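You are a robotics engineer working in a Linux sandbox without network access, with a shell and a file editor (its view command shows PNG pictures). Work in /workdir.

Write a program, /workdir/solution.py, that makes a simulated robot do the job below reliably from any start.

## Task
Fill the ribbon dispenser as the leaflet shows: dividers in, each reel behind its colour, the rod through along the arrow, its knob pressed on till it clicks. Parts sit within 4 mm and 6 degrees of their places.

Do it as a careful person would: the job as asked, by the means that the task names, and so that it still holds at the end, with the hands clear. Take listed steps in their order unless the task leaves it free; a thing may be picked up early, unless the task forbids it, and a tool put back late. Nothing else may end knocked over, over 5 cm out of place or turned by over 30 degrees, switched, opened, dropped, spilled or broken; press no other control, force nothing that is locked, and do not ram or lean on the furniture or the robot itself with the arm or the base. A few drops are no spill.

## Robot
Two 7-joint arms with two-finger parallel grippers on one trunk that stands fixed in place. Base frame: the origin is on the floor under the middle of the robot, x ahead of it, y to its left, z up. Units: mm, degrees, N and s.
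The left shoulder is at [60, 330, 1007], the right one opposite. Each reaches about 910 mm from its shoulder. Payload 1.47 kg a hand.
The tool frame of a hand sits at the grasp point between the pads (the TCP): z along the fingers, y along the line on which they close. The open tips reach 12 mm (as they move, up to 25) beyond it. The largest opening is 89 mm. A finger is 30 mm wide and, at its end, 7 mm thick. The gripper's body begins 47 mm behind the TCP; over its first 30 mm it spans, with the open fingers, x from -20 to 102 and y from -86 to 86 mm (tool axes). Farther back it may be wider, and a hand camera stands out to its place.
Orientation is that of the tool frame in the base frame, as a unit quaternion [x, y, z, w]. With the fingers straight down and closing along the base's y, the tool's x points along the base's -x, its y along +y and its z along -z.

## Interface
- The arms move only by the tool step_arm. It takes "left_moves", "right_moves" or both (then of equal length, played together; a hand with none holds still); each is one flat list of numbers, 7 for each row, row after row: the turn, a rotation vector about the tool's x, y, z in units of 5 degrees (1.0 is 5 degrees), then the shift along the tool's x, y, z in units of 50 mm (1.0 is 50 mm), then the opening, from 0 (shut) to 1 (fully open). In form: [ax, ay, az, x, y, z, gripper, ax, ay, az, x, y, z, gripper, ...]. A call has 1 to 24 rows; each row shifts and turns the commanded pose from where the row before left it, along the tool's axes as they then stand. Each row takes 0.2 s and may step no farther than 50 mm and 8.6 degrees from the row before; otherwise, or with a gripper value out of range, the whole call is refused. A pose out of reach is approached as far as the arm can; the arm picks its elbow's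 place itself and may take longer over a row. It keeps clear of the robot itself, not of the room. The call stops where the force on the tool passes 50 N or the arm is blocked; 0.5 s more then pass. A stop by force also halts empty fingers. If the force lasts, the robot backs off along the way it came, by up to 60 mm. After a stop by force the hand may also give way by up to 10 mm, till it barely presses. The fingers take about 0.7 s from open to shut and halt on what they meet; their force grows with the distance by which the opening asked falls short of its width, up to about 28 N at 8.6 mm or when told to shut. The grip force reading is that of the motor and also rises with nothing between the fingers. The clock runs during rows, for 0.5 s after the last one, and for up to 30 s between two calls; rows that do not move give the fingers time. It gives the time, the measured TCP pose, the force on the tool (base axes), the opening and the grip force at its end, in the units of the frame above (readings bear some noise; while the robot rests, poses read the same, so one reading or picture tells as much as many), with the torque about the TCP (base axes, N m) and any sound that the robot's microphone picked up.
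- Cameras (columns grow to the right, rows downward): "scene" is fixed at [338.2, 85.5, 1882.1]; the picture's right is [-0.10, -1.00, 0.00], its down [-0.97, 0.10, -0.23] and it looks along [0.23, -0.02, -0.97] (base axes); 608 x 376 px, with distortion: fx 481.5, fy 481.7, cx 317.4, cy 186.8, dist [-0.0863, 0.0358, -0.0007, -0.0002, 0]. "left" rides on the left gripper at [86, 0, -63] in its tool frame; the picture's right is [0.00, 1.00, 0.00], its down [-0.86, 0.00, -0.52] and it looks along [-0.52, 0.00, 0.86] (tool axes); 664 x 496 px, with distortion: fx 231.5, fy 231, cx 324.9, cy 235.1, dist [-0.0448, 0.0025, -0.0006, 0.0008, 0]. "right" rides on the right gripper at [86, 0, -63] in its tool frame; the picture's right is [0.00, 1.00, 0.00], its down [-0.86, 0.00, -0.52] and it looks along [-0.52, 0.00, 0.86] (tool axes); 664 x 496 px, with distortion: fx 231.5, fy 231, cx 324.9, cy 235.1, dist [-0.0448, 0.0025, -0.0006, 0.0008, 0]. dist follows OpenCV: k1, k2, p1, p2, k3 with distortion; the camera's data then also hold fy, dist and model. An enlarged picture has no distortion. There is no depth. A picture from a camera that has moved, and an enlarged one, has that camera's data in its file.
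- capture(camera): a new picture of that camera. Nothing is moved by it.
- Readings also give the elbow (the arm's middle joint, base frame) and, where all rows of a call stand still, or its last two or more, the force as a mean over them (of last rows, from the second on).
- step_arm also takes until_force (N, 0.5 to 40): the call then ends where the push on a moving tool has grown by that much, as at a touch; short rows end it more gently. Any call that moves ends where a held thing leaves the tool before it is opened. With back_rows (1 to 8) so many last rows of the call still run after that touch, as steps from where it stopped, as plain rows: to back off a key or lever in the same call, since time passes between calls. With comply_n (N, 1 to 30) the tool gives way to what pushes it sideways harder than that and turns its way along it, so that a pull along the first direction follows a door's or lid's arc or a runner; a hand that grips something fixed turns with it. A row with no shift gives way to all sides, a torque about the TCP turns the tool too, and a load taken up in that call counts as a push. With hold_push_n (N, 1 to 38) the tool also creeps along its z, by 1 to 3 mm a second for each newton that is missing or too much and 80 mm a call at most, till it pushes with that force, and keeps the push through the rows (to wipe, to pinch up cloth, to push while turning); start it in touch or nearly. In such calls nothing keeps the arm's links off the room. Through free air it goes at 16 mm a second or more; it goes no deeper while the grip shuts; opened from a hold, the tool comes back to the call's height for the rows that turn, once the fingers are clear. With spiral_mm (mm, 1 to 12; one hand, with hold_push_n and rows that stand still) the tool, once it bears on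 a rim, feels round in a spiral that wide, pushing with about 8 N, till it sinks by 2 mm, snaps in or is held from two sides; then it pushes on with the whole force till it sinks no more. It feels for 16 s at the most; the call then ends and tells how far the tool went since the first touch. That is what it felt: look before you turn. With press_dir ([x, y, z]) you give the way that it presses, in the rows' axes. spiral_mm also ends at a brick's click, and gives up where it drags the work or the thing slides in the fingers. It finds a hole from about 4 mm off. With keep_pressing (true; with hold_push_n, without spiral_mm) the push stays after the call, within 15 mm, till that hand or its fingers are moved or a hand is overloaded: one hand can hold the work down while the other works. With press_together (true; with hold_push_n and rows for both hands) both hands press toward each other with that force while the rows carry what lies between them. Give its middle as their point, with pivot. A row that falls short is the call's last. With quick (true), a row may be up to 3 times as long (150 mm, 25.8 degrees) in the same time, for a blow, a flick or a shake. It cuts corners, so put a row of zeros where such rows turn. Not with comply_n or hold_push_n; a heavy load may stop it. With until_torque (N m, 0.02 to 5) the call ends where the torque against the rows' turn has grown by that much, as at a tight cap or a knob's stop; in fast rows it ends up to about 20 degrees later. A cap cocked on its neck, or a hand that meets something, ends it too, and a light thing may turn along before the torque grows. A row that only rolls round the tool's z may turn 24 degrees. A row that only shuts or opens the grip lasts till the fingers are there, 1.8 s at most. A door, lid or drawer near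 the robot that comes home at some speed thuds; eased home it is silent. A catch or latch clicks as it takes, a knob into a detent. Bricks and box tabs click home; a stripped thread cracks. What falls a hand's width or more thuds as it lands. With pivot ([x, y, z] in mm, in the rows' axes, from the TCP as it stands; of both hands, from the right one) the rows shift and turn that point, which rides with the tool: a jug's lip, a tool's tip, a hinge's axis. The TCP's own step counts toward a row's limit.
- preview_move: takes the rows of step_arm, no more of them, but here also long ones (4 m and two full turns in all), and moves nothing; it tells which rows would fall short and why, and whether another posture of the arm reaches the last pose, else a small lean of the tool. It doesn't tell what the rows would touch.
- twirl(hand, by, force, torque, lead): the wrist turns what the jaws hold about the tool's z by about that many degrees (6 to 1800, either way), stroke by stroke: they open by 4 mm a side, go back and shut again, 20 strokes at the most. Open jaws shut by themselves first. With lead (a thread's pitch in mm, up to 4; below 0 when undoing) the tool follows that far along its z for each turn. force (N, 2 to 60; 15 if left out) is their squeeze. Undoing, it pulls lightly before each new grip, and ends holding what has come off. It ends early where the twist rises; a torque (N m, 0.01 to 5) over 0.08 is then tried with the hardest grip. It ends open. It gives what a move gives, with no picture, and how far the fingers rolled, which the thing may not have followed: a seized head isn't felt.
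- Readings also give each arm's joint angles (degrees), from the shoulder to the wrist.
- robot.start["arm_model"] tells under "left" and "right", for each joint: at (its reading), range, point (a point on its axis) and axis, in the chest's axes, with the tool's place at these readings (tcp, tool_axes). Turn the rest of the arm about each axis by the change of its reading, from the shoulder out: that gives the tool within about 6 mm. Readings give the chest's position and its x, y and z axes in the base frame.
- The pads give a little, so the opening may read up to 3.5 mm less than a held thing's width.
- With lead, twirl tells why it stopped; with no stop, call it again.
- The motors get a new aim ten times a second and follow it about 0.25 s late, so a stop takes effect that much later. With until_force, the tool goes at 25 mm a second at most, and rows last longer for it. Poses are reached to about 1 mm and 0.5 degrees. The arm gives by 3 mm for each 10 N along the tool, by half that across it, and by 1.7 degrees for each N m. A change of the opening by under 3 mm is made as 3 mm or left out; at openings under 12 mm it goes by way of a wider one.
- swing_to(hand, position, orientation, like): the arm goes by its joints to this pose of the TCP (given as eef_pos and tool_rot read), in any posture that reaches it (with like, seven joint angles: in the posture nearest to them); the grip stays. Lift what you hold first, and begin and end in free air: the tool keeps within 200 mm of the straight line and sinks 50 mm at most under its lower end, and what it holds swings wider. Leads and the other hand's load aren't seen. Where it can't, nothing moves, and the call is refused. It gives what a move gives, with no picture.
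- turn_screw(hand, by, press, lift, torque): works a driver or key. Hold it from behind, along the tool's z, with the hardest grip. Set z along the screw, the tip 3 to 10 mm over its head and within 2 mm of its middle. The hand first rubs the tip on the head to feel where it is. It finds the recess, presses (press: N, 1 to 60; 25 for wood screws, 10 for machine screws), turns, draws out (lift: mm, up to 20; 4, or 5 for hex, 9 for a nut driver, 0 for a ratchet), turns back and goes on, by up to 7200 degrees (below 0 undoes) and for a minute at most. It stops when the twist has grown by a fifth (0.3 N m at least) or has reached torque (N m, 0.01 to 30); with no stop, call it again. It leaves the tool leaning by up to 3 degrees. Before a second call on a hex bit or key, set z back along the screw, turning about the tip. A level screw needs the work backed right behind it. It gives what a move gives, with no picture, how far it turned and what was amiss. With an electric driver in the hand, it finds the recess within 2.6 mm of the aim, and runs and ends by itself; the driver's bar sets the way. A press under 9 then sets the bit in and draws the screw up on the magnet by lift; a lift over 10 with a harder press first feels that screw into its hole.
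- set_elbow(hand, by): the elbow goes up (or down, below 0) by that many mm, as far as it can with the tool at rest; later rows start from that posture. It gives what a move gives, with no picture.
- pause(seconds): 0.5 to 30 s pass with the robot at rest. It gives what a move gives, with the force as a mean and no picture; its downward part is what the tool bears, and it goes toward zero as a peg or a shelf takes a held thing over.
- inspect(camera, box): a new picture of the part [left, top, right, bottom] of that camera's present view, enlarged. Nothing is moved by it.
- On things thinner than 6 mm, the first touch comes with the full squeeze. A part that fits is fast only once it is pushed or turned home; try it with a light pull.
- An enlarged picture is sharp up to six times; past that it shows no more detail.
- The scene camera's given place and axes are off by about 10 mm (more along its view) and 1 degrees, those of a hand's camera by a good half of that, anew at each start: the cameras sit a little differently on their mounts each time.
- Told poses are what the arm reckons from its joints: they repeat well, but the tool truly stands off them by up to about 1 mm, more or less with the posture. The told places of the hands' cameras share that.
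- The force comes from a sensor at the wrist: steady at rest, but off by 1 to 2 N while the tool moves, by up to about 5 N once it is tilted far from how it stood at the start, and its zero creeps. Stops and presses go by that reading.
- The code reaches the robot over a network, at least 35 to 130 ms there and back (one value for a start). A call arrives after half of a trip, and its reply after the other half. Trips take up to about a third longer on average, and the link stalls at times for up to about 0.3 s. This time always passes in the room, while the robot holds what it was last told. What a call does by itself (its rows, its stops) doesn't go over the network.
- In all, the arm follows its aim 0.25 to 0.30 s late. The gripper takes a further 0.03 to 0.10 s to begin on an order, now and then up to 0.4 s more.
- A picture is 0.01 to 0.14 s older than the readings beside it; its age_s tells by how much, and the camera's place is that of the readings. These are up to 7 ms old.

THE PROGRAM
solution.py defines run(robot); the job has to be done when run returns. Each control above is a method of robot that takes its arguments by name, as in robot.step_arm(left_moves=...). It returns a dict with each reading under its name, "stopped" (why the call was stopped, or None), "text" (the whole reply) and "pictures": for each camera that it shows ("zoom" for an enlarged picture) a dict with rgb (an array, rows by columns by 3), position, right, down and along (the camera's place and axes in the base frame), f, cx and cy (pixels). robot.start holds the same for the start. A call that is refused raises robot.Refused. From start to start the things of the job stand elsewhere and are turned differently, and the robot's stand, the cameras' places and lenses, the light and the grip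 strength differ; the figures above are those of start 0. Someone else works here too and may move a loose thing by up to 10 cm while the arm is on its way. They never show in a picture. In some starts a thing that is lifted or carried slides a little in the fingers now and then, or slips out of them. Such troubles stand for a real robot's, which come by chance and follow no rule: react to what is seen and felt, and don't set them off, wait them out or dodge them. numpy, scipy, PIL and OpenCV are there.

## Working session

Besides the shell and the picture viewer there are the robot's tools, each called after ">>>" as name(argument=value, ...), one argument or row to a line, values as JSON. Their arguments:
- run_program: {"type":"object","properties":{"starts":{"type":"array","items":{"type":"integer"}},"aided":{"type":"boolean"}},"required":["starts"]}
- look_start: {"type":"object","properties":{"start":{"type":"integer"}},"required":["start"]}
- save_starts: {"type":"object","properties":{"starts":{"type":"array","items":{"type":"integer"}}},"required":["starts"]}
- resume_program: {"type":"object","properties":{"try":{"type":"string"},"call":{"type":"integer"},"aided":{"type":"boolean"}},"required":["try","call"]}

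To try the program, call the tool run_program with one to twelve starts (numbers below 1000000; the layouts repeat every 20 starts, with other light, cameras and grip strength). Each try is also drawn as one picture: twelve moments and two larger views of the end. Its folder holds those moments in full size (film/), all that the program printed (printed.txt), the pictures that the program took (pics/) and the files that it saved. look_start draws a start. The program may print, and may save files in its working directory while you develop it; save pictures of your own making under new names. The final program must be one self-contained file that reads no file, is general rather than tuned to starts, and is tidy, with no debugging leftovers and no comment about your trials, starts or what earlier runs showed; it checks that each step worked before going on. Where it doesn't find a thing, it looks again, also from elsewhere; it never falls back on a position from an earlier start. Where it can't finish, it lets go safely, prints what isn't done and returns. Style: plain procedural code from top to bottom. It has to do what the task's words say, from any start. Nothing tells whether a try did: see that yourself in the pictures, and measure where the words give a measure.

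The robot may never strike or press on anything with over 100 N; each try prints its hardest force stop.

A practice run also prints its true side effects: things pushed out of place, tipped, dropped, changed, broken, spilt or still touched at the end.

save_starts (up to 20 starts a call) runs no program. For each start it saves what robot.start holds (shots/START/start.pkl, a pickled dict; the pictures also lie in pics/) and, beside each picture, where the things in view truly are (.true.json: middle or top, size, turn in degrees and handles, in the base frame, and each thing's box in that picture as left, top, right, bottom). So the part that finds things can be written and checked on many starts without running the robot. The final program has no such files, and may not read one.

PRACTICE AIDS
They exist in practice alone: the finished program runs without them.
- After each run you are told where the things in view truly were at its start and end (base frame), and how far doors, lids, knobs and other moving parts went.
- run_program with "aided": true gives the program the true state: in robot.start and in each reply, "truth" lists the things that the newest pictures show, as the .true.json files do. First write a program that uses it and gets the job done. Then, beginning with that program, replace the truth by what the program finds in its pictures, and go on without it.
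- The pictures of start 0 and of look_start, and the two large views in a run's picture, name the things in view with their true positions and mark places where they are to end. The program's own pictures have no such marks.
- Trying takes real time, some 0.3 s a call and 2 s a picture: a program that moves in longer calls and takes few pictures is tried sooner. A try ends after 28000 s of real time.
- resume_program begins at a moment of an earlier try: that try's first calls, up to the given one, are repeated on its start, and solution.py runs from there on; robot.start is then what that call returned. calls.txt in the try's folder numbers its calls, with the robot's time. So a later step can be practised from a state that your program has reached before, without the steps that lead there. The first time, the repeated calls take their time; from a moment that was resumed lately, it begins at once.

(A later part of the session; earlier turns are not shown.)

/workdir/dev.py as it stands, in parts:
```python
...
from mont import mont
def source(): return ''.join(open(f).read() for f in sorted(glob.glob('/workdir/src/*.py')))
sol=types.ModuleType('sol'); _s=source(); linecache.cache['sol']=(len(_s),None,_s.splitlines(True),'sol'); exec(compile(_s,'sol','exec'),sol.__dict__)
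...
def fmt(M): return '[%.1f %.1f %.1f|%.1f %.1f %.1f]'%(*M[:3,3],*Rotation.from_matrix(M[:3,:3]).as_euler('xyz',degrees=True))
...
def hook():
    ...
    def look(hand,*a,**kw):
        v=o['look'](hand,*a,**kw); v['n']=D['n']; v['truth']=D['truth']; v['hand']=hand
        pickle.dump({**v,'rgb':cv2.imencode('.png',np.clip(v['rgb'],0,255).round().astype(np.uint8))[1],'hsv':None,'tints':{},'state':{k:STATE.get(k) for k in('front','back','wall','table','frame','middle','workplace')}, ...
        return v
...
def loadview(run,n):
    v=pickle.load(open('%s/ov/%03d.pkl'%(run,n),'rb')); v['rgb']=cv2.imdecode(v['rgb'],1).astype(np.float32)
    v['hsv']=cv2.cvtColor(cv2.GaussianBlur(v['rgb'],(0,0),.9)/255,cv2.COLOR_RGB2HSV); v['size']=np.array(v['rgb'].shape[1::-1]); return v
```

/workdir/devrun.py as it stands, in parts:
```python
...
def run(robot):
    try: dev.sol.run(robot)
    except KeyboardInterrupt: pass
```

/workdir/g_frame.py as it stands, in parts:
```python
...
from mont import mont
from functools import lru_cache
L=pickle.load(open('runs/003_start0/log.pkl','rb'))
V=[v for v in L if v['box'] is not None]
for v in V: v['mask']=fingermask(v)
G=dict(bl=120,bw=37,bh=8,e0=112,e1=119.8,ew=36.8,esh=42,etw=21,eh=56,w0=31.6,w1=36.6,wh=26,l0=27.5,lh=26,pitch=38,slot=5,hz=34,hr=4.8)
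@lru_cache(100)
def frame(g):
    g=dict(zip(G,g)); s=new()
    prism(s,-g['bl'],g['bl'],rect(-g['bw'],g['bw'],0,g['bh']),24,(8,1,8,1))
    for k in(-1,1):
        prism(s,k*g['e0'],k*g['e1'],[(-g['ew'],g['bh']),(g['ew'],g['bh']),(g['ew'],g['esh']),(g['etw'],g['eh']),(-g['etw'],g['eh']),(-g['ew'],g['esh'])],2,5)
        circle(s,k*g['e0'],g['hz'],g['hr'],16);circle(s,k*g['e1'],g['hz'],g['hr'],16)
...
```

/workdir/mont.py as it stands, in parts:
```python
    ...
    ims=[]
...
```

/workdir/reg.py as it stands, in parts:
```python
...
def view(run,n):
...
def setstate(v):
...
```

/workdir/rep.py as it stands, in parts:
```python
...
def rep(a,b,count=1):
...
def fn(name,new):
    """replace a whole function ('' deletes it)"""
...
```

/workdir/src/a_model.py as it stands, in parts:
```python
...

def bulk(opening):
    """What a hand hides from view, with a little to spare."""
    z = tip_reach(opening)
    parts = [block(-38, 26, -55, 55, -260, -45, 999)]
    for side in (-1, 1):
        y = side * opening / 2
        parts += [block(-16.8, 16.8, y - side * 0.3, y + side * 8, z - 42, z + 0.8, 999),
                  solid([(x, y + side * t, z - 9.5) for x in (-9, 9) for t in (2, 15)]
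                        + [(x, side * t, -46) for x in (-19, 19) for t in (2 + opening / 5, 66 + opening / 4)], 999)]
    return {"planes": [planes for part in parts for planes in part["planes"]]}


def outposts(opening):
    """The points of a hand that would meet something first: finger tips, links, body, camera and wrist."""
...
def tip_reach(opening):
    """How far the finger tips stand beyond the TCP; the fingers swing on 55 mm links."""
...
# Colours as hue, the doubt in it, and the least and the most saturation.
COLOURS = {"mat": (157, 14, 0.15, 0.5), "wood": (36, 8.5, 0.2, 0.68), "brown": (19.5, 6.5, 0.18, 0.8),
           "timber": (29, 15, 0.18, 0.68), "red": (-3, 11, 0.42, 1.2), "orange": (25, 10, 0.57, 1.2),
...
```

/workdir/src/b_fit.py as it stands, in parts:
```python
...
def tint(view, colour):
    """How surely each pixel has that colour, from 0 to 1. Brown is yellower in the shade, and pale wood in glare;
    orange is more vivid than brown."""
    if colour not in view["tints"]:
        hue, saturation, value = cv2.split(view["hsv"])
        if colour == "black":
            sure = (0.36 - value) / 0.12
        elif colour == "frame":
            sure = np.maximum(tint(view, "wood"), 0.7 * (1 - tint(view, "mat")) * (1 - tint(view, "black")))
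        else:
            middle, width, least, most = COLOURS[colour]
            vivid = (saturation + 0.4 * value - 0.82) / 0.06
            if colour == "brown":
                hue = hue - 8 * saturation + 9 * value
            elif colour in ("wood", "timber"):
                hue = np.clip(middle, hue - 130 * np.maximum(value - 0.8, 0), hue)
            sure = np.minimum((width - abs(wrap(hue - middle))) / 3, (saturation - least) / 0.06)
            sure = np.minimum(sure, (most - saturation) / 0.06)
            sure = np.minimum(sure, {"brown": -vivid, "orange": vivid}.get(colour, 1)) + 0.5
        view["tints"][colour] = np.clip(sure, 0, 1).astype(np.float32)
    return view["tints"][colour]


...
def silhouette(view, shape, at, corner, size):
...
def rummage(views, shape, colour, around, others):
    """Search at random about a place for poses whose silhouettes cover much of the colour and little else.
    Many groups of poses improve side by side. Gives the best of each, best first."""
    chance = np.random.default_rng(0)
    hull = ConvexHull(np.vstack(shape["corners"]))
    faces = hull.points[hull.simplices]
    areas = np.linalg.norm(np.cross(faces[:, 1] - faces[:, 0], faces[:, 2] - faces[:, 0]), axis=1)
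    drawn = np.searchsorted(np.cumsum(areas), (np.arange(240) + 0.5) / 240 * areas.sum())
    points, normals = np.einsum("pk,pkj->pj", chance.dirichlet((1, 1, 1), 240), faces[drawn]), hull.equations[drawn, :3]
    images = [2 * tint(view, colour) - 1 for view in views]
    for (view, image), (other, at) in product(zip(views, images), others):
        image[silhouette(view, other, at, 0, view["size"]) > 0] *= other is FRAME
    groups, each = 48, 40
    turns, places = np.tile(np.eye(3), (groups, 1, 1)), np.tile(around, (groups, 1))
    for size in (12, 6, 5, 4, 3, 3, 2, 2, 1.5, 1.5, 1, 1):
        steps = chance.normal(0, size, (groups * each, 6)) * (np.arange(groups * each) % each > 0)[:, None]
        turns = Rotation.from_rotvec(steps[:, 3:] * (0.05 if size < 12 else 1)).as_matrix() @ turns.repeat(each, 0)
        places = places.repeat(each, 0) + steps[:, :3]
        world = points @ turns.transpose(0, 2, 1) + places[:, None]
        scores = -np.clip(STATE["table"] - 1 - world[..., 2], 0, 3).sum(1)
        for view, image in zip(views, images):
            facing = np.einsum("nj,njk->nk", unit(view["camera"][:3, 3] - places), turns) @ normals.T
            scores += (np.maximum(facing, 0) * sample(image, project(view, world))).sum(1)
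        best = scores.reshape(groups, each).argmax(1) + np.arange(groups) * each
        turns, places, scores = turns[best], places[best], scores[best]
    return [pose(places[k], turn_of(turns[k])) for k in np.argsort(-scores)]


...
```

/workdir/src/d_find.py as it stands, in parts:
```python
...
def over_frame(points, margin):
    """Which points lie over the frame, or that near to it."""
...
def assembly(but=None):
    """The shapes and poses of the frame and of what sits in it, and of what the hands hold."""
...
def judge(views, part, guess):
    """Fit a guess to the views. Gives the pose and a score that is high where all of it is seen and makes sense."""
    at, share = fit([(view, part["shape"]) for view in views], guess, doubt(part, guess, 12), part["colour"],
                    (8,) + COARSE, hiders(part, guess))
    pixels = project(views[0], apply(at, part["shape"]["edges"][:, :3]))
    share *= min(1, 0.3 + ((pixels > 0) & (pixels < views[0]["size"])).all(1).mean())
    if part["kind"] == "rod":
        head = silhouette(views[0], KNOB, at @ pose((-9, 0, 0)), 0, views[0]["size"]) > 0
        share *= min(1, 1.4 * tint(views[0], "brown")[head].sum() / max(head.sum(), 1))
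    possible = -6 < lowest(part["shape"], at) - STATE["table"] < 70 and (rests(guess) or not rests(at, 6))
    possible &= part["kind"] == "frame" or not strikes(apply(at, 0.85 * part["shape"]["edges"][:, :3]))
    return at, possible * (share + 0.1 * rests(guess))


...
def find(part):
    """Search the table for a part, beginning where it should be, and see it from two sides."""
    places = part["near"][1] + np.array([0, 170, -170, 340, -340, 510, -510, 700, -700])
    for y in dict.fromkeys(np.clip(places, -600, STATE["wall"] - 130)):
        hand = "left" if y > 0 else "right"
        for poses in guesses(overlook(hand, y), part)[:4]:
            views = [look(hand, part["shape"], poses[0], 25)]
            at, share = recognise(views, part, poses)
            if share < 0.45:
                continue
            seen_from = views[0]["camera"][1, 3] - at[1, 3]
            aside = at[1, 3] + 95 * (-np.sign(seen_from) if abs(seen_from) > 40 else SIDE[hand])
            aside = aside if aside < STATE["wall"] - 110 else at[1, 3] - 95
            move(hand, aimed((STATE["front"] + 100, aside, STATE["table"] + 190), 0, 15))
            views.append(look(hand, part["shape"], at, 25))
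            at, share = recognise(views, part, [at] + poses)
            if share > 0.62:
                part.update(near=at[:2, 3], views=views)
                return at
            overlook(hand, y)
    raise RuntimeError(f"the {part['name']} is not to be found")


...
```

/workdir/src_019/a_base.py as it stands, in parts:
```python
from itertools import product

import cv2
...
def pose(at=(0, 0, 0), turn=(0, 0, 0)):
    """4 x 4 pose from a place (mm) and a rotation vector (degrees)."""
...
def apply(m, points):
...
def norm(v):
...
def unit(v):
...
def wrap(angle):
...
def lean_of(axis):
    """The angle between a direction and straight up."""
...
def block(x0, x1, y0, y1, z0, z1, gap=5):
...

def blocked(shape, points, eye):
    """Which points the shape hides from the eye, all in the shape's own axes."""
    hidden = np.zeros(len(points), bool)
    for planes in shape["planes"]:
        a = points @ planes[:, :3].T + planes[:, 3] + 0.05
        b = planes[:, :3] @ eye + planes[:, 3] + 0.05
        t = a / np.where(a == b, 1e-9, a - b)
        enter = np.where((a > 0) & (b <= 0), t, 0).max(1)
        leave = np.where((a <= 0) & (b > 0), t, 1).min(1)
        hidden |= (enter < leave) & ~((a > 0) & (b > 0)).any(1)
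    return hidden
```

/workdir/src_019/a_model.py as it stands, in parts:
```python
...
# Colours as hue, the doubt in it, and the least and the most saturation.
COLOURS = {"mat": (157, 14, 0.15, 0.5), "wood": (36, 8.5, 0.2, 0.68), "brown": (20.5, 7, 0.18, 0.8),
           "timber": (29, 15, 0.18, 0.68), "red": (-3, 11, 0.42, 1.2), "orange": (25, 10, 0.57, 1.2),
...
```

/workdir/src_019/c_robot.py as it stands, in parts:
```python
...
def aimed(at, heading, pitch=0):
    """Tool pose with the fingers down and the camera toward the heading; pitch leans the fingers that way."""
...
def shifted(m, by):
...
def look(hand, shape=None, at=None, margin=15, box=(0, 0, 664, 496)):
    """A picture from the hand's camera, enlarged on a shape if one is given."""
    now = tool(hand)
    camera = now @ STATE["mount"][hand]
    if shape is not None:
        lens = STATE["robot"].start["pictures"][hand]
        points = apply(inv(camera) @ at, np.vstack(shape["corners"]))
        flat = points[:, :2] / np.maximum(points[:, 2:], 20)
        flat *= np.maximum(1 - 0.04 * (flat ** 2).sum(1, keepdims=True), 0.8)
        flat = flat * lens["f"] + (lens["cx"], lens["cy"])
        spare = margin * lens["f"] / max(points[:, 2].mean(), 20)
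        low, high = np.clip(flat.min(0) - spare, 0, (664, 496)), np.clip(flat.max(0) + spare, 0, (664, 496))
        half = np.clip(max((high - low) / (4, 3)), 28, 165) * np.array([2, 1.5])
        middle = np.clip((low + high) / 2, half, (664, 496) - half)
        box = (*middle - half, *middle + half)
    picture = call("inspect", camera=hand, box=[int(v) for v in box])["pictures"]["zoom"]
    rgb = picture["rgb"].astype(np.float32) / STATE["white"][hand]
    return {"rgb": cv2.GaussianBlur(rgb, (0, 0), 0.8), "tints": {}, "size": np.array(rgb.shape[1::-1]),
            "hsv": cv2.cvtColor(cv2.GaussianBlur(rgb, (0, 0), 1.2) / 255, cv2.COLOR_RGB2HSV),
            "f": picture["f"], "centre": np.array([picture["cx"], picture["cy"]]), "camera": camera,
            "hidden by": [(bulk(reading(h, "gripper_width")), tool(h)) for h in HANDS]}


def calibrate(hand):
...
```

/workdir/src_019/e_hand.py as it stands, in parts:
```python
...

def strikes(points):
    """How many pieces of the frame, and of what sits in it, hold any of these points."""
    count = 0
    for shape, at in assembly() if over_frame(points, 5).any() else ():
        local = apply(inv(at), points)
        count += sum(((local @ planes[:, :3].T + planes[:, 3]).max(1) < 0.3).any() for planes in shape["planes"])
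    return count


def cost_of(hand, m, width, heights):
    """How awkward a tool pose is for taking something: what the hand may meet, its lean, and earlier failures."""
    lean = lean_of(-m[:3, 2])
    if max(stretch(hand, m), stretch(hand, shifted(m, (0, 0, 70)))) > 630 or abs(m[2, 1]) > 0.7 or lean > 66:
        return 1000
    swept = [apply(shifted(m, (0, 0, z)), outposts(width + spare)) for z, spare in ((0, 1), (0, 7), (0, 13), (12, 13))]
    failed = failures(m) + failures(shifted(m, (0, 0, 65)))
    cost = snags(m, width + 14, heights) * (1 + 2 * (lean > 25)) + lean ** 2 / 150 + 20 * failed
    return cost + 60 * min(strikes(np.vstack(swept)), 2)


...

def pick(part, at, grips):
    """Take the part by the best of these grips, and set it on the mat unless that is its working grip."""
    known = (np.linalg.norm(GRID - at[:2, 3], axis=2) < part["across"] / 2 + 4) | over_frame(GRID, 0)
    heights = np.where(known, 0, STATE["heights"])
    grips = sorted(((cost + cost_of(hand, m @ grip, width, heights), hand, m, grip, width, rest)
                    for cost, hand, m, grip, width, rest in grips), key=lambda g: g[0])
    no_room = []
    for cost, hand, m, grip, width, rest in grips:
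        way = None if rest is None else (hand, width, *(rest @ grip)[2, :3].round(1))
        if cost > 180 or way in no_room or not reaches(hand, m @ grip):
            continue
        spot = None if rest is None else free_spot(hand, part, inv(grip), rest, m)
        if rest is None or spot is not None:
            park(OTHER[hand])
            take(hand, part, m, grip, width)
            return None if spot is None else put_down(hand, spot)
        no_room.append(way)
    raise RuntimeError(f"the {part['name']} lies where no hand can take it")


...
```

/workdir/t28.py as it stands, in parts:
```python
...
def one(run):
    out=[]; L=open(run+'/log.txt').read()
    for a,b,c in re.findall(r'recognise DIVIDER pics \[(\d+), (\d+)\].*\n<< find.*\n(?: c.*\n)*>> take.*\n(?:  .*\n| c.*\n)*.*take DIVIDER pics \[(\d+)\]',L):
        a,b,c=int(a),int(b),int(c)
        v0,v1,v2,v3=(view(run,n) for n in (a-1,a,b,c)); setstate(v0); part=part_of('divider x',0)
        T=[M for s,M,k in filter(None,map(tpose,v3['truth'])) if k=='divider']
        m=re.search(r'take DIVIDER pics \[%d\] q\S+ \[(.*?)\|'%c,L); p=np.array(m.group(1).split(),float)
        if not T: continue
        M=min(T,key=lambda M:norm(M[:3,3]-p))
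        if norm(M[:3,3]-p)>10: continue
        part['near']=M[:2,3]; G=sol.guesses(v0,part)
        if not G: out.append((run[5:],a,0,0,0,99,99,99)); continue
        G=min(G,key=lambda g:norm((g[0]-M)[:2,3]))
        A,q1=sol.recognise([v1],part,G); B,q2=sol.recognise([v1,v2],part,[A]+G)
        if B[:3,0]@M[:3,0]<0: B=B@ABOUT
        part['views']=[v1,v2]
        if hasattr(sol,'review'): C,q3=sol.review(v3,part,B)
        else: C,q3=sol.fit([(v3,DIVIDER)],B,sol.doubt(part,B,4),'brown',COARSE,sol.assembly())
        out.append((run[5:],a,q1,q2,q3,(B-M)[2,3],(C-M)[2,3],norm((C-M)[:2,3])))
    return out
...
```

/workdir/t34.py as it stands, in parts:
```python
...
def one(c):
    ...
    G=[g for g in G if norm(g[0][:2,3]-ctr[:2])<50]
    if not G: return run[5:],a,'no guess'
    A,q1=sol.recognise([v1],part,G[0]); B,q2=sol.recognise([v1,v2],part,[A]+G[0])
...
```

View /workdir/my/a.jpg

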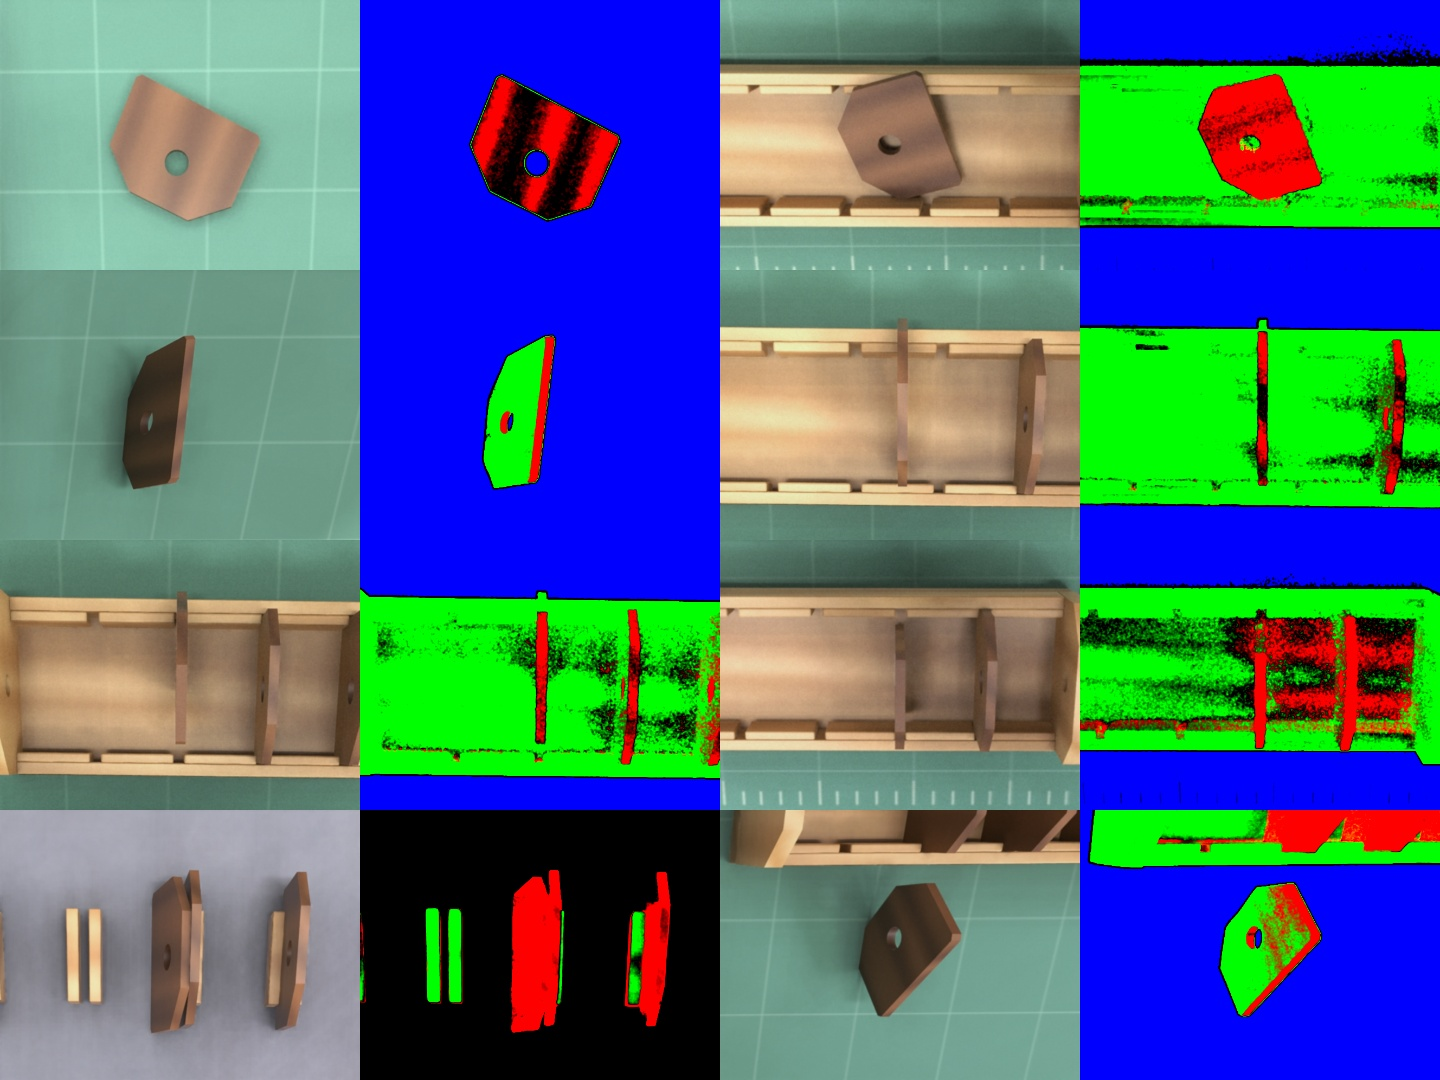

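```bash
cd /workdir && python - <<'E'
from rep import *
rep('''                hue = hue - 8 * saturation + 9 * value
''','''                hue = np.where(view["over frame"], hue - 8 * saturation + 9 * value + 1, hue)
                hue = np.clip(middle, hue - 70 * np.maximum(0.45 - value, 0) * ~view["over frame"], hue)
''')
rep('"brown": (19.5, 6.5, 0.18, 0.8)','"brown": (20.5, 7, 0.18, 0.8)')
rep('''    return {"rgb": cv2.GaussianBlur(rgb, (0, 0), 0.8), "tints"''','''    view = {"rgb": cv2.GaussianBlur(rgb, (0, 0), 0.8), "tints"''')
rep('''for h in HANDS]}
''','''for h in HANDS]}
    return {**view, "over frame": silhouette(view, FRAME, STATE["frame"], 0, view["size"]) > 0}
''')
rep('def strikes(points):','def strikes(points, margin=0.3):')
rep('.max(1) < 0.3).any()','.max(1) < margin).any()')
rep('strikes(apply(at, 0.85 * part["shape"]["edges"][:, :3]))','strikes(apply(at, part["shape"]["edges"][:, :3]), -3)')
rep('np.array([0, 170, -170, 340, -340, 510, -510, 700, -700])','np.array([70, -100, 240, -270, 410, -440, 580, -610, 750])')
s=open('dev.py').read()
s=s.replace("v['size']=np.array(v['rgb'].shape[1::-1]); return v","v['size']=np.array(v['rgb'].shape[1::-1])\n    v['over frame']=sol.silhouette(v,sol.FRAME,v['state']['frame'],0,v['size'])>0; return v")
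s=s.replace("'hsv':None,","'hsv':None,'over frame':None,")
open('dev.py','w').write(s)
s=open('t34.py').read()
s=s.replace("if not G: return run[5:],a,'no guess'","if not G: G=[[pose((*ctr[:2]+4,765),(0,0,k*30)) for k in range(6)]]; print('no guess',run,a)")
open('t34.py','w').write(s)
E
time python t34.py . | cut -c1-80
```

```text
no guess runs/015_start14 181
no guess runs/018_start1 133
no guess runs/015_start14 168
015_start14 168 q1 0.79 q2 0.35 e 8.1 tilt 10/90 4s BAD
015_start14 181 q1 0.75 q2 0.06 e 14.6 tilt 124/90 4s BAD
017_start16 167 q1 0.96 q2 0.87 e 2.7 tilt 90/91 4s 
017_start16 252 q1 0.73 q2 0.78 e 1.8 tilt 92/90 6s 
017_start16 278 q1 0.84 q2 0.79 e 2.5 tilt 93/90 4s 
018_start1 133 q1 0.77 q2 0.86 e 1.2 tilt 19/20 4s 
018_start1 225 q1 0.97 q2 0.79 e 0.6 tilt 65/65 5s 
018_start1 301 q1 0.66 q2 0.93 e 0.6 tilt 138/139 6s 
018_start1 323 q1 0.70 q2 0.95 e 0.4 tilt 138/139 6s 
018_start10 106 q1 0.70 q2 0.55 e 4.8 tilt 22/16 6s BAD
018_start10 126 q1 0.56 q2 0.46 e 3.7 tilt 23/13 6s BAD
018_start10 152 q1 0.63 q2 0.63 e 0.9 tilt 90/90 7s 
018_start10 213 q1 1.09 q2 1.09 e 0.2 tilt 90/90 3s 
018_start10 238 q1 1.09 q2 1.10 e 0.8 tilt 89/90 4s 
018_start10 263 q1 1.10 q2 1.05 e 1.0 tilt 89/90 6s 
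018_start12 110 q1 0.99 q2 0.91 e 1.3 tilt 59/59 4s 
018_start12 133 q1 0.98 q2 0.94 e 0.8 tilt 59/59 4s 
018_start12 228 q1 0.98 q2 0.97 e 1.0 tilt 58/59 4s 
018_start12 249 q1 0.99 q2 0.81 e 1.1 tilt 58/59 4s 
018_start14 115 q1 0.58 q2 0.78 e 1.7 tilt 94/95 5s 
018_start14 139 q1 1.10 q2 1.01 e 0.1 tilt 90/90 4s 
018_start14 158 q1 1.10 q2 0.93 e 2.7 tilt 90/90 5s 
018_start16 236 q1 1.07 q2 0.72 e 1.2 tilt 89/83 6s 
018_start16 257 q1 0.97 q2 0.78 e 2.7 tilt 92/91 5s 
018_start16 276 q1 0.96 q2 0.79 e 1.7 tilt 92/91 6s 
018_start16 296 q1 1.10 q2 1.08 e 1.3 tilt 90/90 4s 
018_start16 351 q1 0.79 q2 0.84 e 0.8 tilt 179/180 6s 
018_start16 392 q1 1.00 q2 1.00 e 1.7 tilt 90/90 4s 
018_start3 113 q1 0.85 q2 0.69 e 1.2 tilt 18/18 6s 
018_start3 131 q1 0.52 q2 0.68 e 1.1 tilt 18/18 6s 
30 cases 4 bad
real	1m14.437s
user	2m25.744s
sys	0m0.974s
```

```bash
cd /workdir && python - <<'E'
from reg import *
rows=[]
for run,n in (('015_start14',170),('015_start14',183),('018_start3',115),('018_start1',227),('018_start14',117),('017_start16',169)):
    v=view('runs/'+run,n); h,s,V=cv2.split(v['hsv']); f=wrap(h)-8*s+12*V
    a=np.clip(v['rgb'],0,255).astype(np.uint8)[...,::-1]
    b=cv2.applyColorMap(np.uint8(np.clip((f-16)/20,0,1)*255),cv2.COLORMAP_JET)
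    rows.append(cv2.resize(np.hstack([a,b]),(720,270)))
cv2.imwrite('my/a.jpg',np.vstack([np.hstack(rows[i:i+2]) for i in range(0,6,2)]))
E
```

```text
(no output)
```

View /workdir/my/a.jpg

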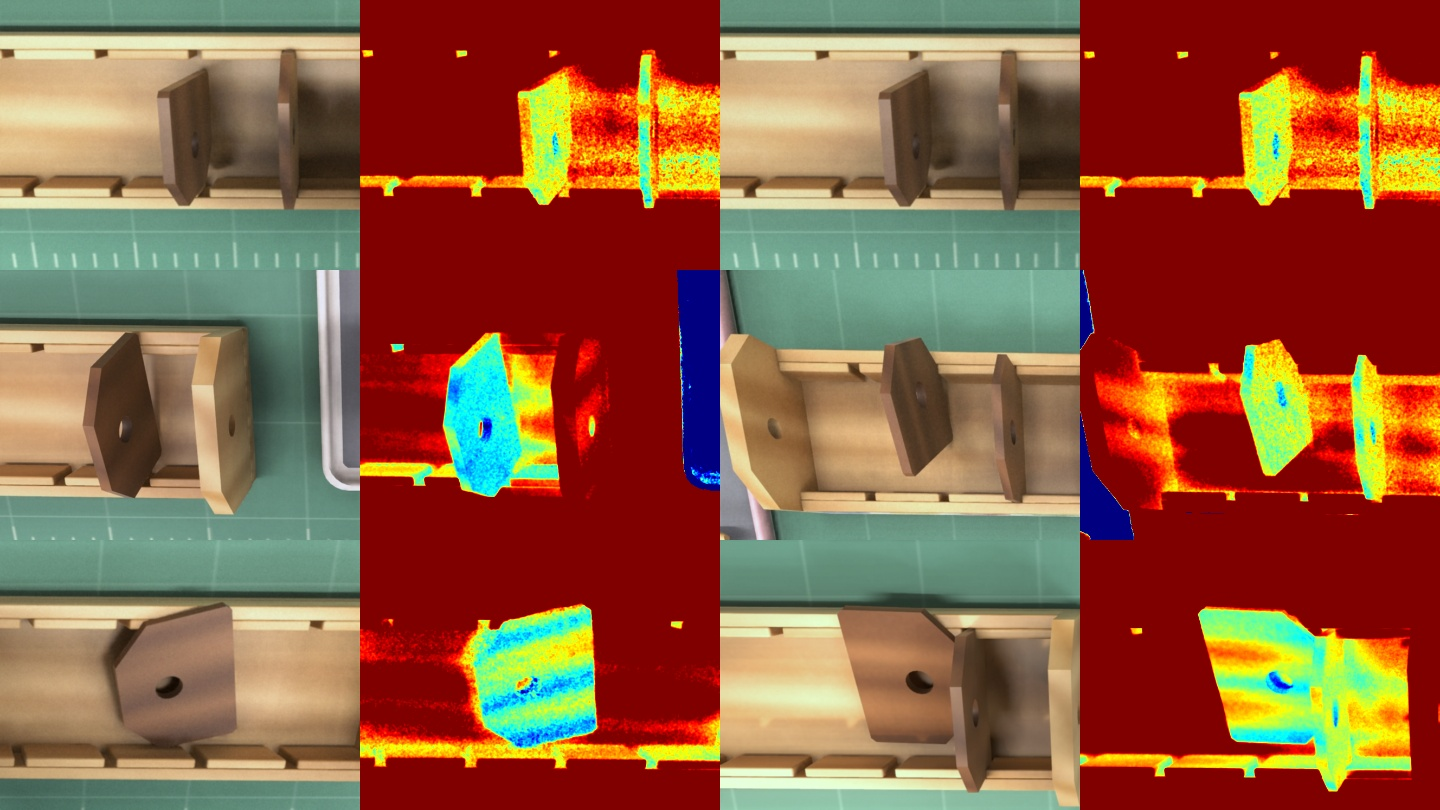

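```bash
cd /workdir && cat t26.py | cut -c1-200; python - <<'E'
from rep import *
rep('''                hue = np.where(view["over frame"], hue - 8 * saturation + 9 * value + 1, hue)
                hue = np.clip(middle, hue - 70 * np.maximum(0.45 - value, 0) * ~view["over frame"], hue)
''','''                hue = np.where(view["over frame"], np.maximum(hue / 3 - 2.7 * saturation + 4 * value + 17.8, hue - 12),
                               np.clip(middle, hue - 70 * np.maximum(0.45 - value, 0), hue))
''')
rep('''    images = [2 * tint(view, colour) - 1 for view in views]
''','''    images = [tint(view, colour) - 0.8 * cv2.blur(tint(view, colour), (121, 121)) - 0.2 for view in views]
''')
E
time python t34.py . | cut -c1-80
```

```text
"""check(): shares of occupied and empty seats"""
from reg import *
def one(run):
    out=[]; L=open(run+'/log.txt').read()
    for n,p in re.findall(r'locate_frame FRAME pics \[(\d+)\] q\S+ \[(.*?)\].*\n<< check',L):
        v=view(run,int(n)); setstate(v); a=np.array(p.replace('|',' ').split(),float)
        F=pose(a[:3]); F[:3,:3]=Rotation.from_euler('xyz',a[3:],degrees=True).as_matrix(); sol.STATE['frame']=F
        T=[(t['name'],apply(inv(F),t['centre'])) for t in v['truth']]
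        P=[sol.new_part('divider %d'%n,'divider',x,0) for n,x in enumerate(SLOTS[::-1],1)]
        P+=[sol.new_part(c+' reel','reel',x,0,colour=c) for c,x in zip('blue yellow red green purple orange'.split(),BAYS)]
        P+=[sol.new_part('rod','rod',-120,0),sol.new_part('knob','knob',130.5,0)]
        def occ(p):
            key=p['colour']+' satin' if p['kind']=='reel' else 'ribbon rod' if p['kind']=='rod' else p['kind']
            c=p['seat'][:3,3]+((118.3,0,0) if key=='ribbon rod' else (0,0,-3) if key=='divider' else 0)
            d=min([norm(q-c) for nm,q in T if key in nm],default=999); return 1 if d<4 else 0 if d>30 else None
        O=[occ(p) for p in P]; last=max([i for i,o in enumerate(O) if o],default=-1)
        sol.STATE['seated']={'frame':{'name':'frame','shape':FRAME,'seat':pose()},**{p['name']:p for p,o in zip(P,O) if o}}
        for p,o in list(zip(P,O))[:last+2]:
            if o is None: continue
            seat=F@p['seat']; at,q=sol.fit([(v,p['shape'])],seat,p['play'],p['colour'],COARSE[1:],sol.assembly(p['name']))
            out.append((p['kind'],o,q,norm((inv(seat)@at)[:3,3]),run[5:],n,p['name'],v['hand']))
    return out
if __name__=='__main__':
    R=[r for o in Pool(2).map(one,sorted(glob.glob(sys.argv[1] if len(sys.argv)>1 else 'runs/01[56]_*'))) for r in o]
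    for k in ('divider','reel','rod','knob'):
        for o in (1,0):
            A=sorted([r for r in R if r[:2]==(k,o)],key=lambda r:r[2]*(1 if o else -1))
            if A: print(k,o,len(A),np.percentile([r[2] for r in A],[0,1,5,50,95,99,100]),'off',np.percentile([r[3] for r in A],[50,99,100]),[r[4:7] for r in A[:2]])
no guess runs/015_start14 181
no guess runs/015_start14 168
015_start14 168 q1 0.73 q2 0.63 e 2.1 tilt 90/90 5s 
015_start14 181 q1 0.83 q2 0.67 e 2.2 tilt 90/90 5s 
017_start16 167 q1 0.64 q2 0.89 e 2.9 tilt 90/91 4s 
017_start16 252 q1 0.63 q2 0.82 e 1.8 tilt 92/90 7s 
017_start16 278 q1 0.84 q2 0.86 e 1.0 tilt 90/90 5s 
018_start1 133 q1 0.95 q2 0.89 e 1.3 tilt 19/20 5s 
018_start1 225 q1 0.97 q2 0.87 e 0.6 tilt 65/65 6s 
018_start1 301 q1 0.67 q2 0.93 e 0.6 tilt 138/139 7s 
018_start1 323 q1 0.70 q2 0.95 e 0.4 tilt 138/139 6s 
018_start10 106 q1 0.70 q2 0.55 e 4.8 tilt 22/16 5s BAD
018_start10 126 q1 0.59 q2 0.46 e 3.7 tilt 23/13 6s BAD
018_start10 152 q1 0.63 q2 0.63 e 0.9 tilt 90/90 7s 
018_start10 213 q1 1.09 q2 1.09 e 0.2 tilt 90/90 3s 
018_start10 238 q1 1.09 q2 1.10 e 0.8 tilt 89/90 4s 
018_start10 263 q1 1.10 q2 1.05 e 1.0 tilt 89/90 6s 
018_start12 110 q1 0.99 q2 0.92 e 1.3 tilt 59/59 3s 
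018_start12 133 q1 0.98 q2 0.94 e 0.8 tilt 59/59 4s 
018_start12 228 q1 0.97 q2 0.96 e 1.0 tilt 58/59 4s 
018_start12 249 q1 0.99 q2 0.77 e 1.2 tilt 58/59 4s 
018_start14 115 q1 0.84 q2 0.86 e 1.7 tilt 94/95 5s 
018_start14 139 q1 1.10 q2 1.01 e 0.1 tilt 90/90 4s 
018_start14 158 q1 1.10 q2 0.91 e 2.7 tilt 90/90 5s 
018_start16 236 q1 1.07 q2 0.72 e 1.2 tilt 89/83 7s 
018_start16 257 q1 0.97 q2 0.78 e 2.7 tilt 92/91 5s 
018_start16 276 q1 0.96 q2 0.79 e 1.7 tilt 92/91 6s 
018_start16 296 q1 1.10 q2 1.08 e 1.3 tilt 90/90 4s 
018_start16 351 q1 0.79 q2 0.82 e 0.8 tilt 179/180 6s 
018_start16 392 q1 1.00 q2 1.00 e 1.7 tilt 90/90 4s 
018_start3 113 q1 0.78 q2 0.91 e 1.2 tilt 18/18 6s 
018_start3 131 q1 0.83 q2 0.92 e 1.2 tilt 18/18 6s 
30 cases 2 bad
real	1m17.880s
user	2m32.419s
sys	0m1.272s
```

```bash
cd /workdir && sed -i "s#glob.glob('/workdir/src/\*.py')#glob.glob('/workdir/%s/*.py'%os.environ.get('SRC','src'))#" dev.py && python - <<'E'
from rep import *
fn('tint','''def tint(view, colour):
    """How surely each pixel has that colour, from 0 to 1. Brown is yellower in the shade, and pale wood in glare;
    orange is more vivid than brown. Against the frame, whose shade is brown too, the darker and redder counts more."""
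    if colour not in view["tints"]:
        hue, saturation, value = cv2.split(view["hsv"])
        if colour == "black":
            sure = (0.36 - value) / 0.12
        elif colour == "frame":
            sure = np.maximum(tint(view, "wood"), 0.7 * (1 - tint(view, "mat")) * (1 - tint(view, "black")))
        else:
            middle, width, least, most = COLOURS[colour]
            vivid = (saturation + 0.4 * value - 0.82) / 0.06
            limits = [(saturation - least) / 0.06, (most - saturation) / 0.06] + [vivid] * (colour == "orange")
            if colour == "brown":
                limits += [-vivid, np.where(view["over frame"], (29 - hue + 8 * saturation - 12 * value) / 9, 1)]
                hue = np.clip(middle, hue - np.maximum(70 * (0.45 - value), 5 * view["over frame"]), hue)
            elif colour in ("wood", "timber"):
                hue = np.clip(middle, hue - 130 * np.maximum(value - 0.8, 0), hue)
            sure = np.min([(width - abs(wrap(hue - middle))) / 3, *limits], axis=0) + 0.5
        view["tints"][colour] = np.clip(sure, 0, 1).astype(np.float32)
    return view["tints"][colour]
''')
E
(SRC=src_019 python t26.py 'runs/01[67]_*'; python t26.py 'runs/01[67]_*') | cut -c1-230
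```

```text
divider 1 798 [0.48 0.57 0.67 0.86 0.96 0.98 0.99] off [0.41 3.34 3.47] [('017_start13', '504', 'divider 5'), ('016_start6', '780', 'divider 1')]
divider 0 86 [0.   0.   0.02 0.17 0.25 0.26 0.26] off [1.2  2.75 2.85] [('017_start11', '305', 'divider 5'), ('016_start11', '114', 'divider 2')]
reel 1 368 [0.49 0.58 0.63 0.76 0.86 0.92 0.96] off [1.16 2.39 3.33] [('016_start17', '631', 'purple reel'), ('017_start11', '570', 'orange reel')]
reel 0 85 [0. 0. 0. 0. 0. 0. 0.] off [0.88 2.1  2.15] [('016_start13', '248', 'blue reel'), ('016_start13', '273', 'blue reel')]
rod 1 19 [0.5  0.52 0.58 0.8  0.86 0.87 0.88] off [0.35 0.63 0.64] [('016_start15', '584', 'rod'), ('016_start7', '565', 'rod')]
rod 0 23 [0.   0.   0.   0.05 0.11 0.14 0.14] off [0.81 5.42 5.44] [('016_start17', '459', 'rod'), ('017_start18', '397', 'rod')]
knob 1 9 [0.58 0.6  0.66 0.93 1.   1.   1.  ] off [0.84 1.21 1.22] [('016_start15', '584', 'knob'), ('017_start19', '523', 'knob')]
knob 0 10 [0.   0.   0.   0.   0.23 0.28 0.29] off [0.2  1.38 1.39] [('017_start6', '479', 'knob'), ('017_start18', '474', 'knob')]
divider 1 798 [0.39 0.59 0.77 0.9  0.96 0.97 0.99] off [0.41 3.25 3.35] [('016_start6', '711', 'divider 1'), ('016_start6', '575', 'divider 1')]
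divider 0 86 [0.   0.02 0.06 0.16 0.25 0.26 0.34] off [1.15 2.7  2.81] [('016_start6', '105', 'divider 1'), ('016_start11', '631', 'divider 4')]
reel 1 368 [0.49 0.58 0.63 0.76 0.86 0.92 0.96] off [1.16 2.39 3.33] [('016_start17', '631', 'purple reel'), ('017_start11', '570', 'orange reel')]
reel 0 85 [0. 0. 0. 0. 0. 0. 0.] off [0.88 2.1  2.15] [('016_start13', '248', 'blue reel'), ('016_start13', '273', 'blue reel')]
rod 1 19 [0.5  0.52 0.58 0.8  0.86 0.87 0.88] off [0.35 0.63 0.64] [('016_start15', '584', 'rod'), ('016_start7', '565', 'rod')]
rod 0 23 [0.   0.   0.   0.05 0.11 0.14 0.14] off [0.81 5.42 5.44] [('016_start17', '459', 'rod'), ('017_start18', '397', 'rod')]
knob 1 9 [0.65 0.66 0.7  0.98 1.   1.   1.  ] off [0.83 1.21 1.23] [('016_start15', '584', 'knob'), ('017_start19', '523', 'knob')]
knob 0 10 [0.   0.   0.   0.   0.27 0.28 0.29] off [0.07 1.38 1.39] [('017_start6', '479', 'knob'), ('017_start18', '474', 'knob')]
```

```bash
cd /workdir && cat t24.py | cut -c1-200; sed -i 's/take DIVIDER pics/(?:take|review) DIVIDER pics/g' t28.py; (SRC=src_019 python t28.py;  python t28.py) | cut -c1-200
```

```text
from reg import *
kinds=sys.argv[1].split(',')
def one(run):
    out=[]
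    for name,n in finds(run):
        if not any(k in name for k in kinds) or not os.path.exists('%s/ov/%03d.pkl'%(run,n-1)): continue
        v=view(run,n-1); setstate(v); part=part_of(name,v['camera'][1,3])
        if 'back' not in sol.STATE: continue
        t=time.time(); G=sol.guesses(v,part); t=time.time()-t
        E=[error(v,part,g[0]) for g in G[:4]]
        out.append((run[5:],n-1,name,[None if e is None else (round(e[0]),round(e[1])) for e in E],round(t,1)))
    return out
if __name__=='__main__':
    R=[r for o in Pool(2).map(one,sorted(glob.glob('runs/01[56]_*'))) for r in o]
    bad=[r for r in R if not r[3] or (r[3][0] and (r[3][0][0]>15 or r[3][0][1]>(8 if 'rod' in r[2] or 'frame' in r[2] else 100)))]
    print(len(R),'bad',len(bad),'time',np.mean([r[4] for r in R]))
    for r in bad[:25]: print(*r)
43
[[  0.     0.92   0.94   1.04   1.1    1.1    1.1 ]
 [  0.     0.91   0.99   1.02   1.07   1.09   1.1 ]
 [  0.     0.45   0.63   0.82   0.94   0.98   1.  ]
 [ -2.08  -1.82  -1.43  -0.68   0.16   0.51   5.75]
 [ -1.19  -0.98  -0.49   0.29   1.11   2.16   5.75]
 [  0.08   0.17   0.29   0.96   1.45   2.18 305.64]]
017_start13 156 [ 0.99  1.03  0.4  -0.24 -0.3   0.98]
017_start9 296 [  0.     0.     0.     5.75   5.75 305.64]
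43
[[  0.     0.3    0.94   0.99   1.1    1.1    1.1 ]
 [  0.     0.29   0.92   1.02   1.09   1.09   1.1 ]
 [  0.     0.14   0.57   0.69   0.8    0.88   1.  ]
 [ -7.2   -2.07  -1.5   -0.68   0.16   0.51   5.75]
 [ -7.2   -1.45  -0.92   0.22   0.84   1.11   5.75]
 [  0.08   0.19   0.31   0.93   2.17 226.96 309.84]]
017_start11 207 [ 0.96  1.01  0.58 -0.68 -0.88  2.63]
017_start13 156 [  0.1    0.1    0.    -7.2   -7.2  309.84]
017_start19 115 [ 1.07  1.06  0.57 -0.82 -1.48  3.05]
017_start9 296 [  0.     0.     0.     5.75   5.75 305.63]
```

```bash
cd /workdir && python - <<'E'
from reg import *
for run,n in (('018_start16',351),('018_start1',301),('018_start1',303)):
    v=view('runs/'+run,n); h,s,V=cv2.split(v['hsv']); m=(tint(v,'mat')<.1)&~v['over frame']&(V<.45)&(s>.2)
    print(np.percentile(h[m],[10,50,90]),np.percentile(s[m],[10,50,90]),np.percentile(V[m],[10,50,90]))
from rep import *
rep('70 * (0.45 - value)','100 * (0.33 - value)')
E
python t28.py | cut -c1-200
```

```text
[29.46 32.26 39.2 ] [0.35 0.42 0.46] [0.18 0.22 0.27]
[25.67 29.11 34.53] [0.38 0.45 0.5 ] [0.19 0.23 0.3 ]
[26.07 28.06 31.89] [0.36 0.43 0.47] [0.28 0.33 0.38]
43
[[  0.     0.3    0.91   1.03   1.1    1.1    1.1 ]
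 [  0.     0.29   0.99   1.02   1.09   1.09   1.1 ]
 [  0.     0.15   0.6    0.8    0.94   0.97   1.  ]
 [ -7.2   -2.1   -1.5   -0.69   0.16   0.51   5.75]
 [ -7.2   -1.7   -0.92   0.21   0.95   2.16   5.75]
 [  0.08   0.14   0.26   1.01   1.65 217.41 305.63]]
017_start13 156 [  0.1    0.1    0.    -7.2   -7.2  292.98]
017_start13 213 [ 1.06  1.04  0.8  -0.05  2.5   1.66]
017_start9 296 [  0.     0.     0.     5.75   5.75 305.63]
```

```bash
cd /workdir && cat treach.py | cut -c1-200 | head -20; python - <<'E'
from reg import *
v=view('runs/018_start14',144); setstate(v); T=v['tool']; print(fmt(T),lean_of(-T[:3,2]),fmt(sol.STATE['frame']))
G=shifted(T,np.array([739.3,95.6,773.8])-T[:3,3]); P=apply(G,outposts(75)); print(P.round())
print(apply(G,[(86,0,-63),(102,0,-47),(102,0,-85)]))
E
```

```text
import dev,json,glob,pickle,types
from dev import *
S=sol.STATE
def things(s):
    T={}
    for f in glob.glob('shots/%d/**/*.true.json'%s,recursive=True):
        d=json.load(open(f)); 
        for t in (d if isinstance(d,list) else d.get('things',d)): T[t['name']+('%d'%t['centre'][1] if 'divider' in t['name'] else '')]=t
    return T
def setup(s):
    st=pickle.load(open('shots/%d/start.pkl'%s,'rb')); sol.begin(types.SimpleNamespace(start=st,Refused=KeyError)); return things(s)
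if __name__=='__main__':
  for s in range(20):
    T=setup(s)
    if 'ribbon rod' not in T: print(s,'no rod',list(T)); continue
    rod=T['ribbon rod']['centre']; reels=[t['centre'] for n,t in T.items() if 'satin' in n]
    ry=max(r[1] for r in reels) if reels else rod[1]-520
    mid=((rod[1]-140)+(ry+50))/2
    places=[pose((rod[0]+x,mid+y,776),(0,0,-90)) for x in(50,-55) for y in(0,-10,10)]; ends=[(KINDS[k],pose((x,0,50))) for k,x in(("divider",76),("reel",-95))]
    F=S['frame']=min(places,key=lambda at:max(605,*(stretch(k["hand"],at@e@k["grip"]) for k,e in ends))); P={}
[739.9 95.9 828.6|-179.6 30.3 155.0] 30.26418481742329 [587.3 25.4 776.0|-0.0 0.1 -90.6]
[[ 775.  121.  767.]
 [ 777.  127.  767.]
 [ 763.  127.  760.]
 [ 766.  132.  760.]
 [ 751.  132.  752.]
 [ 754.  138.  752.]
 [ 771.  138.  774.]
 [ 757.  144.  765.]
 [ 769.  173.  824.]
 [ 738.  188.  804.]
 [ 649.  166.  763.]
 [ 632.  174.  796.]
 [ 739.  146.  900.]
 [ 686.  178. 1015.]
 [ 742.   52.  768.]
 [ 739.   46.  768.]
 [ 730.   57.  760.]
 [ 728.   52.  760.]
 [ 718.   63.  753.]
 [ 716.   57.  753.]
 [ 727.   45.  774.]
 [ 713.   51.  765.]
 [ 698.   24.  825.]
 [ 667.   38.  805.]
 [ 627.  121.  763.]
 [ 610.  129.  796.]
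 [ 701.   65.  900.]
 [ 644.   87. 1015.]]
[[643.42 140.87 784.87]
 [638.15 143.19 762.99]
 [620.92 151.55 795.81]]
```

```bash
cd /workdir && python - <<'E'
from rep import *
rep('from itertools import product\n','from functools import lru_cache\nfrom itertools import product\n')
rep('''def blocked(shape''','''def overlaps(shape, at, points, margin):
    """How many of the shape's pieces hold any of these points."""
    local = apply(inv(at), points)
    return sum(((local @ planes[:, :3].T + planes[:, 3]).max(1) < margin).any() for planes in shape["planes"])


def blocked(shape''')
rep('''def bulk(opening):
    """What a hand hides from view, with a little to spare."""
    z = tip_reach(opening)
    parts = [block(-38, 26, -55, 55, -260, -45, 999)]
''','''@lru_cache
def bulk(opening, camera=False):
    """The room that a hand takes, with a little to spare."""
    z = tip_reach(opening)
    parts = [block(-38, 26, -55, 55, -260, -45, 999)] + [block(26, 105, -28, 28, -88, -44, 999)] * camera
''')
fn('strikes','''def strikes(m, width):
    """How often the hand would meet the frame, or what sits in it, in coming to this pose and shutting on that width."""
    tips = np.vstack([apply(m, outposts(width + spare)) for spare in (1, 7, 13)])
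    hand = bulk(round(width) + 13, True)
    return sum(overlaps(shape, at, tips, 0.3) + overlaps(hand, m, apply(at, shape["edges"][:, :3]), -1.5)
               for shape, at in assembly()) if over_frame(tips, 30).any() else 0
''')
rep('''    swept = [apply(shifted(m, (0, 0, z)), outposts(width + spare)) for z, spare in ((0, 1), (0, 7), (0, 13), (12, 13))]
''','')
rep('min(strikes(np.vstack(swept)), 2)','min(strikes(m, width), 2)')
rep('''    possible &= part["kind"] == "frame" or not strikes(apply(at, part["shape"]["edges"][:, :3]), -3)
''','''    if part["kind"] != "frame" and overlaps(FRAME, STATE["frame"], apply(at, part["shape"]["edges"][:, :3]), -3):
        return at, 0
''')
rep('''def pick(part''','''def rough_grips(part, at):
    """Grips from straight above across any bit of the part, for when no other fits; shutting may turn or shove it."""
    points, grips = apply(at, part["shape"]["edges"][:, :3]), []
    low, high = points[:, 2].min(), points[:, 2].max()
    for heading, aside, z in product(range(0, 360, 15), (0, -10, 10, -20, 20), np.arange(low + 0.5, high - 2, 5)):
        m = aimed((*at[:2, 3], z), heading) @ pose((aside, 0, 0))
        local = apply(inv(m), points)
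        local = local[(abs(local[:, 0]) < 15) & (local[:, 2] < -1.5)]
        if len(local) > 15 and np.ptp(local[:, 1]) < 76:
            first, last = (local[k * local[:, 1] > (k * local[:, 1]).max() - 1].mean(0) for k in (-1, 1))
            width, skew = np.ptp(local[:, 1]), 1 - unit(last - first)[1]
            grip = inv(at) @ m @ pose((0, (first + last)[1] / 2, -tip_reach(width)))
            cost = 70 + 150 * skew + norm(apply(m, (first + last) / 2) - at[:3, 3])
            grips += [(cost + 3 * (hand != part["hand"]), hand, at, grip, width, at) for hand in HANDS]
    return grips


def pick(part''')
E
sed -n '/^def pick/,/^def fetch/p' src/e_hand.py | head -5; python - <<'E'
import pickle
print(len(pickle.load(open('/workdir/my/strays.pkl','rb'))))
E
```

```text
def pick(part, at, grips):
    """Take the part by the best of these grips, and set it on the mat unless that is its working grip."""
    known = (np.linalg.norm(GRID - at[:2, 3], axis=2) < part["across"] / 2 + 4) | over_frame(GRID, 0)
    heights = np.where(known, 0, STATE["heights"])
    grips = sorted(((cost + cost_of(hand, m @ grip, width, heights), hand, m, grip, width, rest)
38
```

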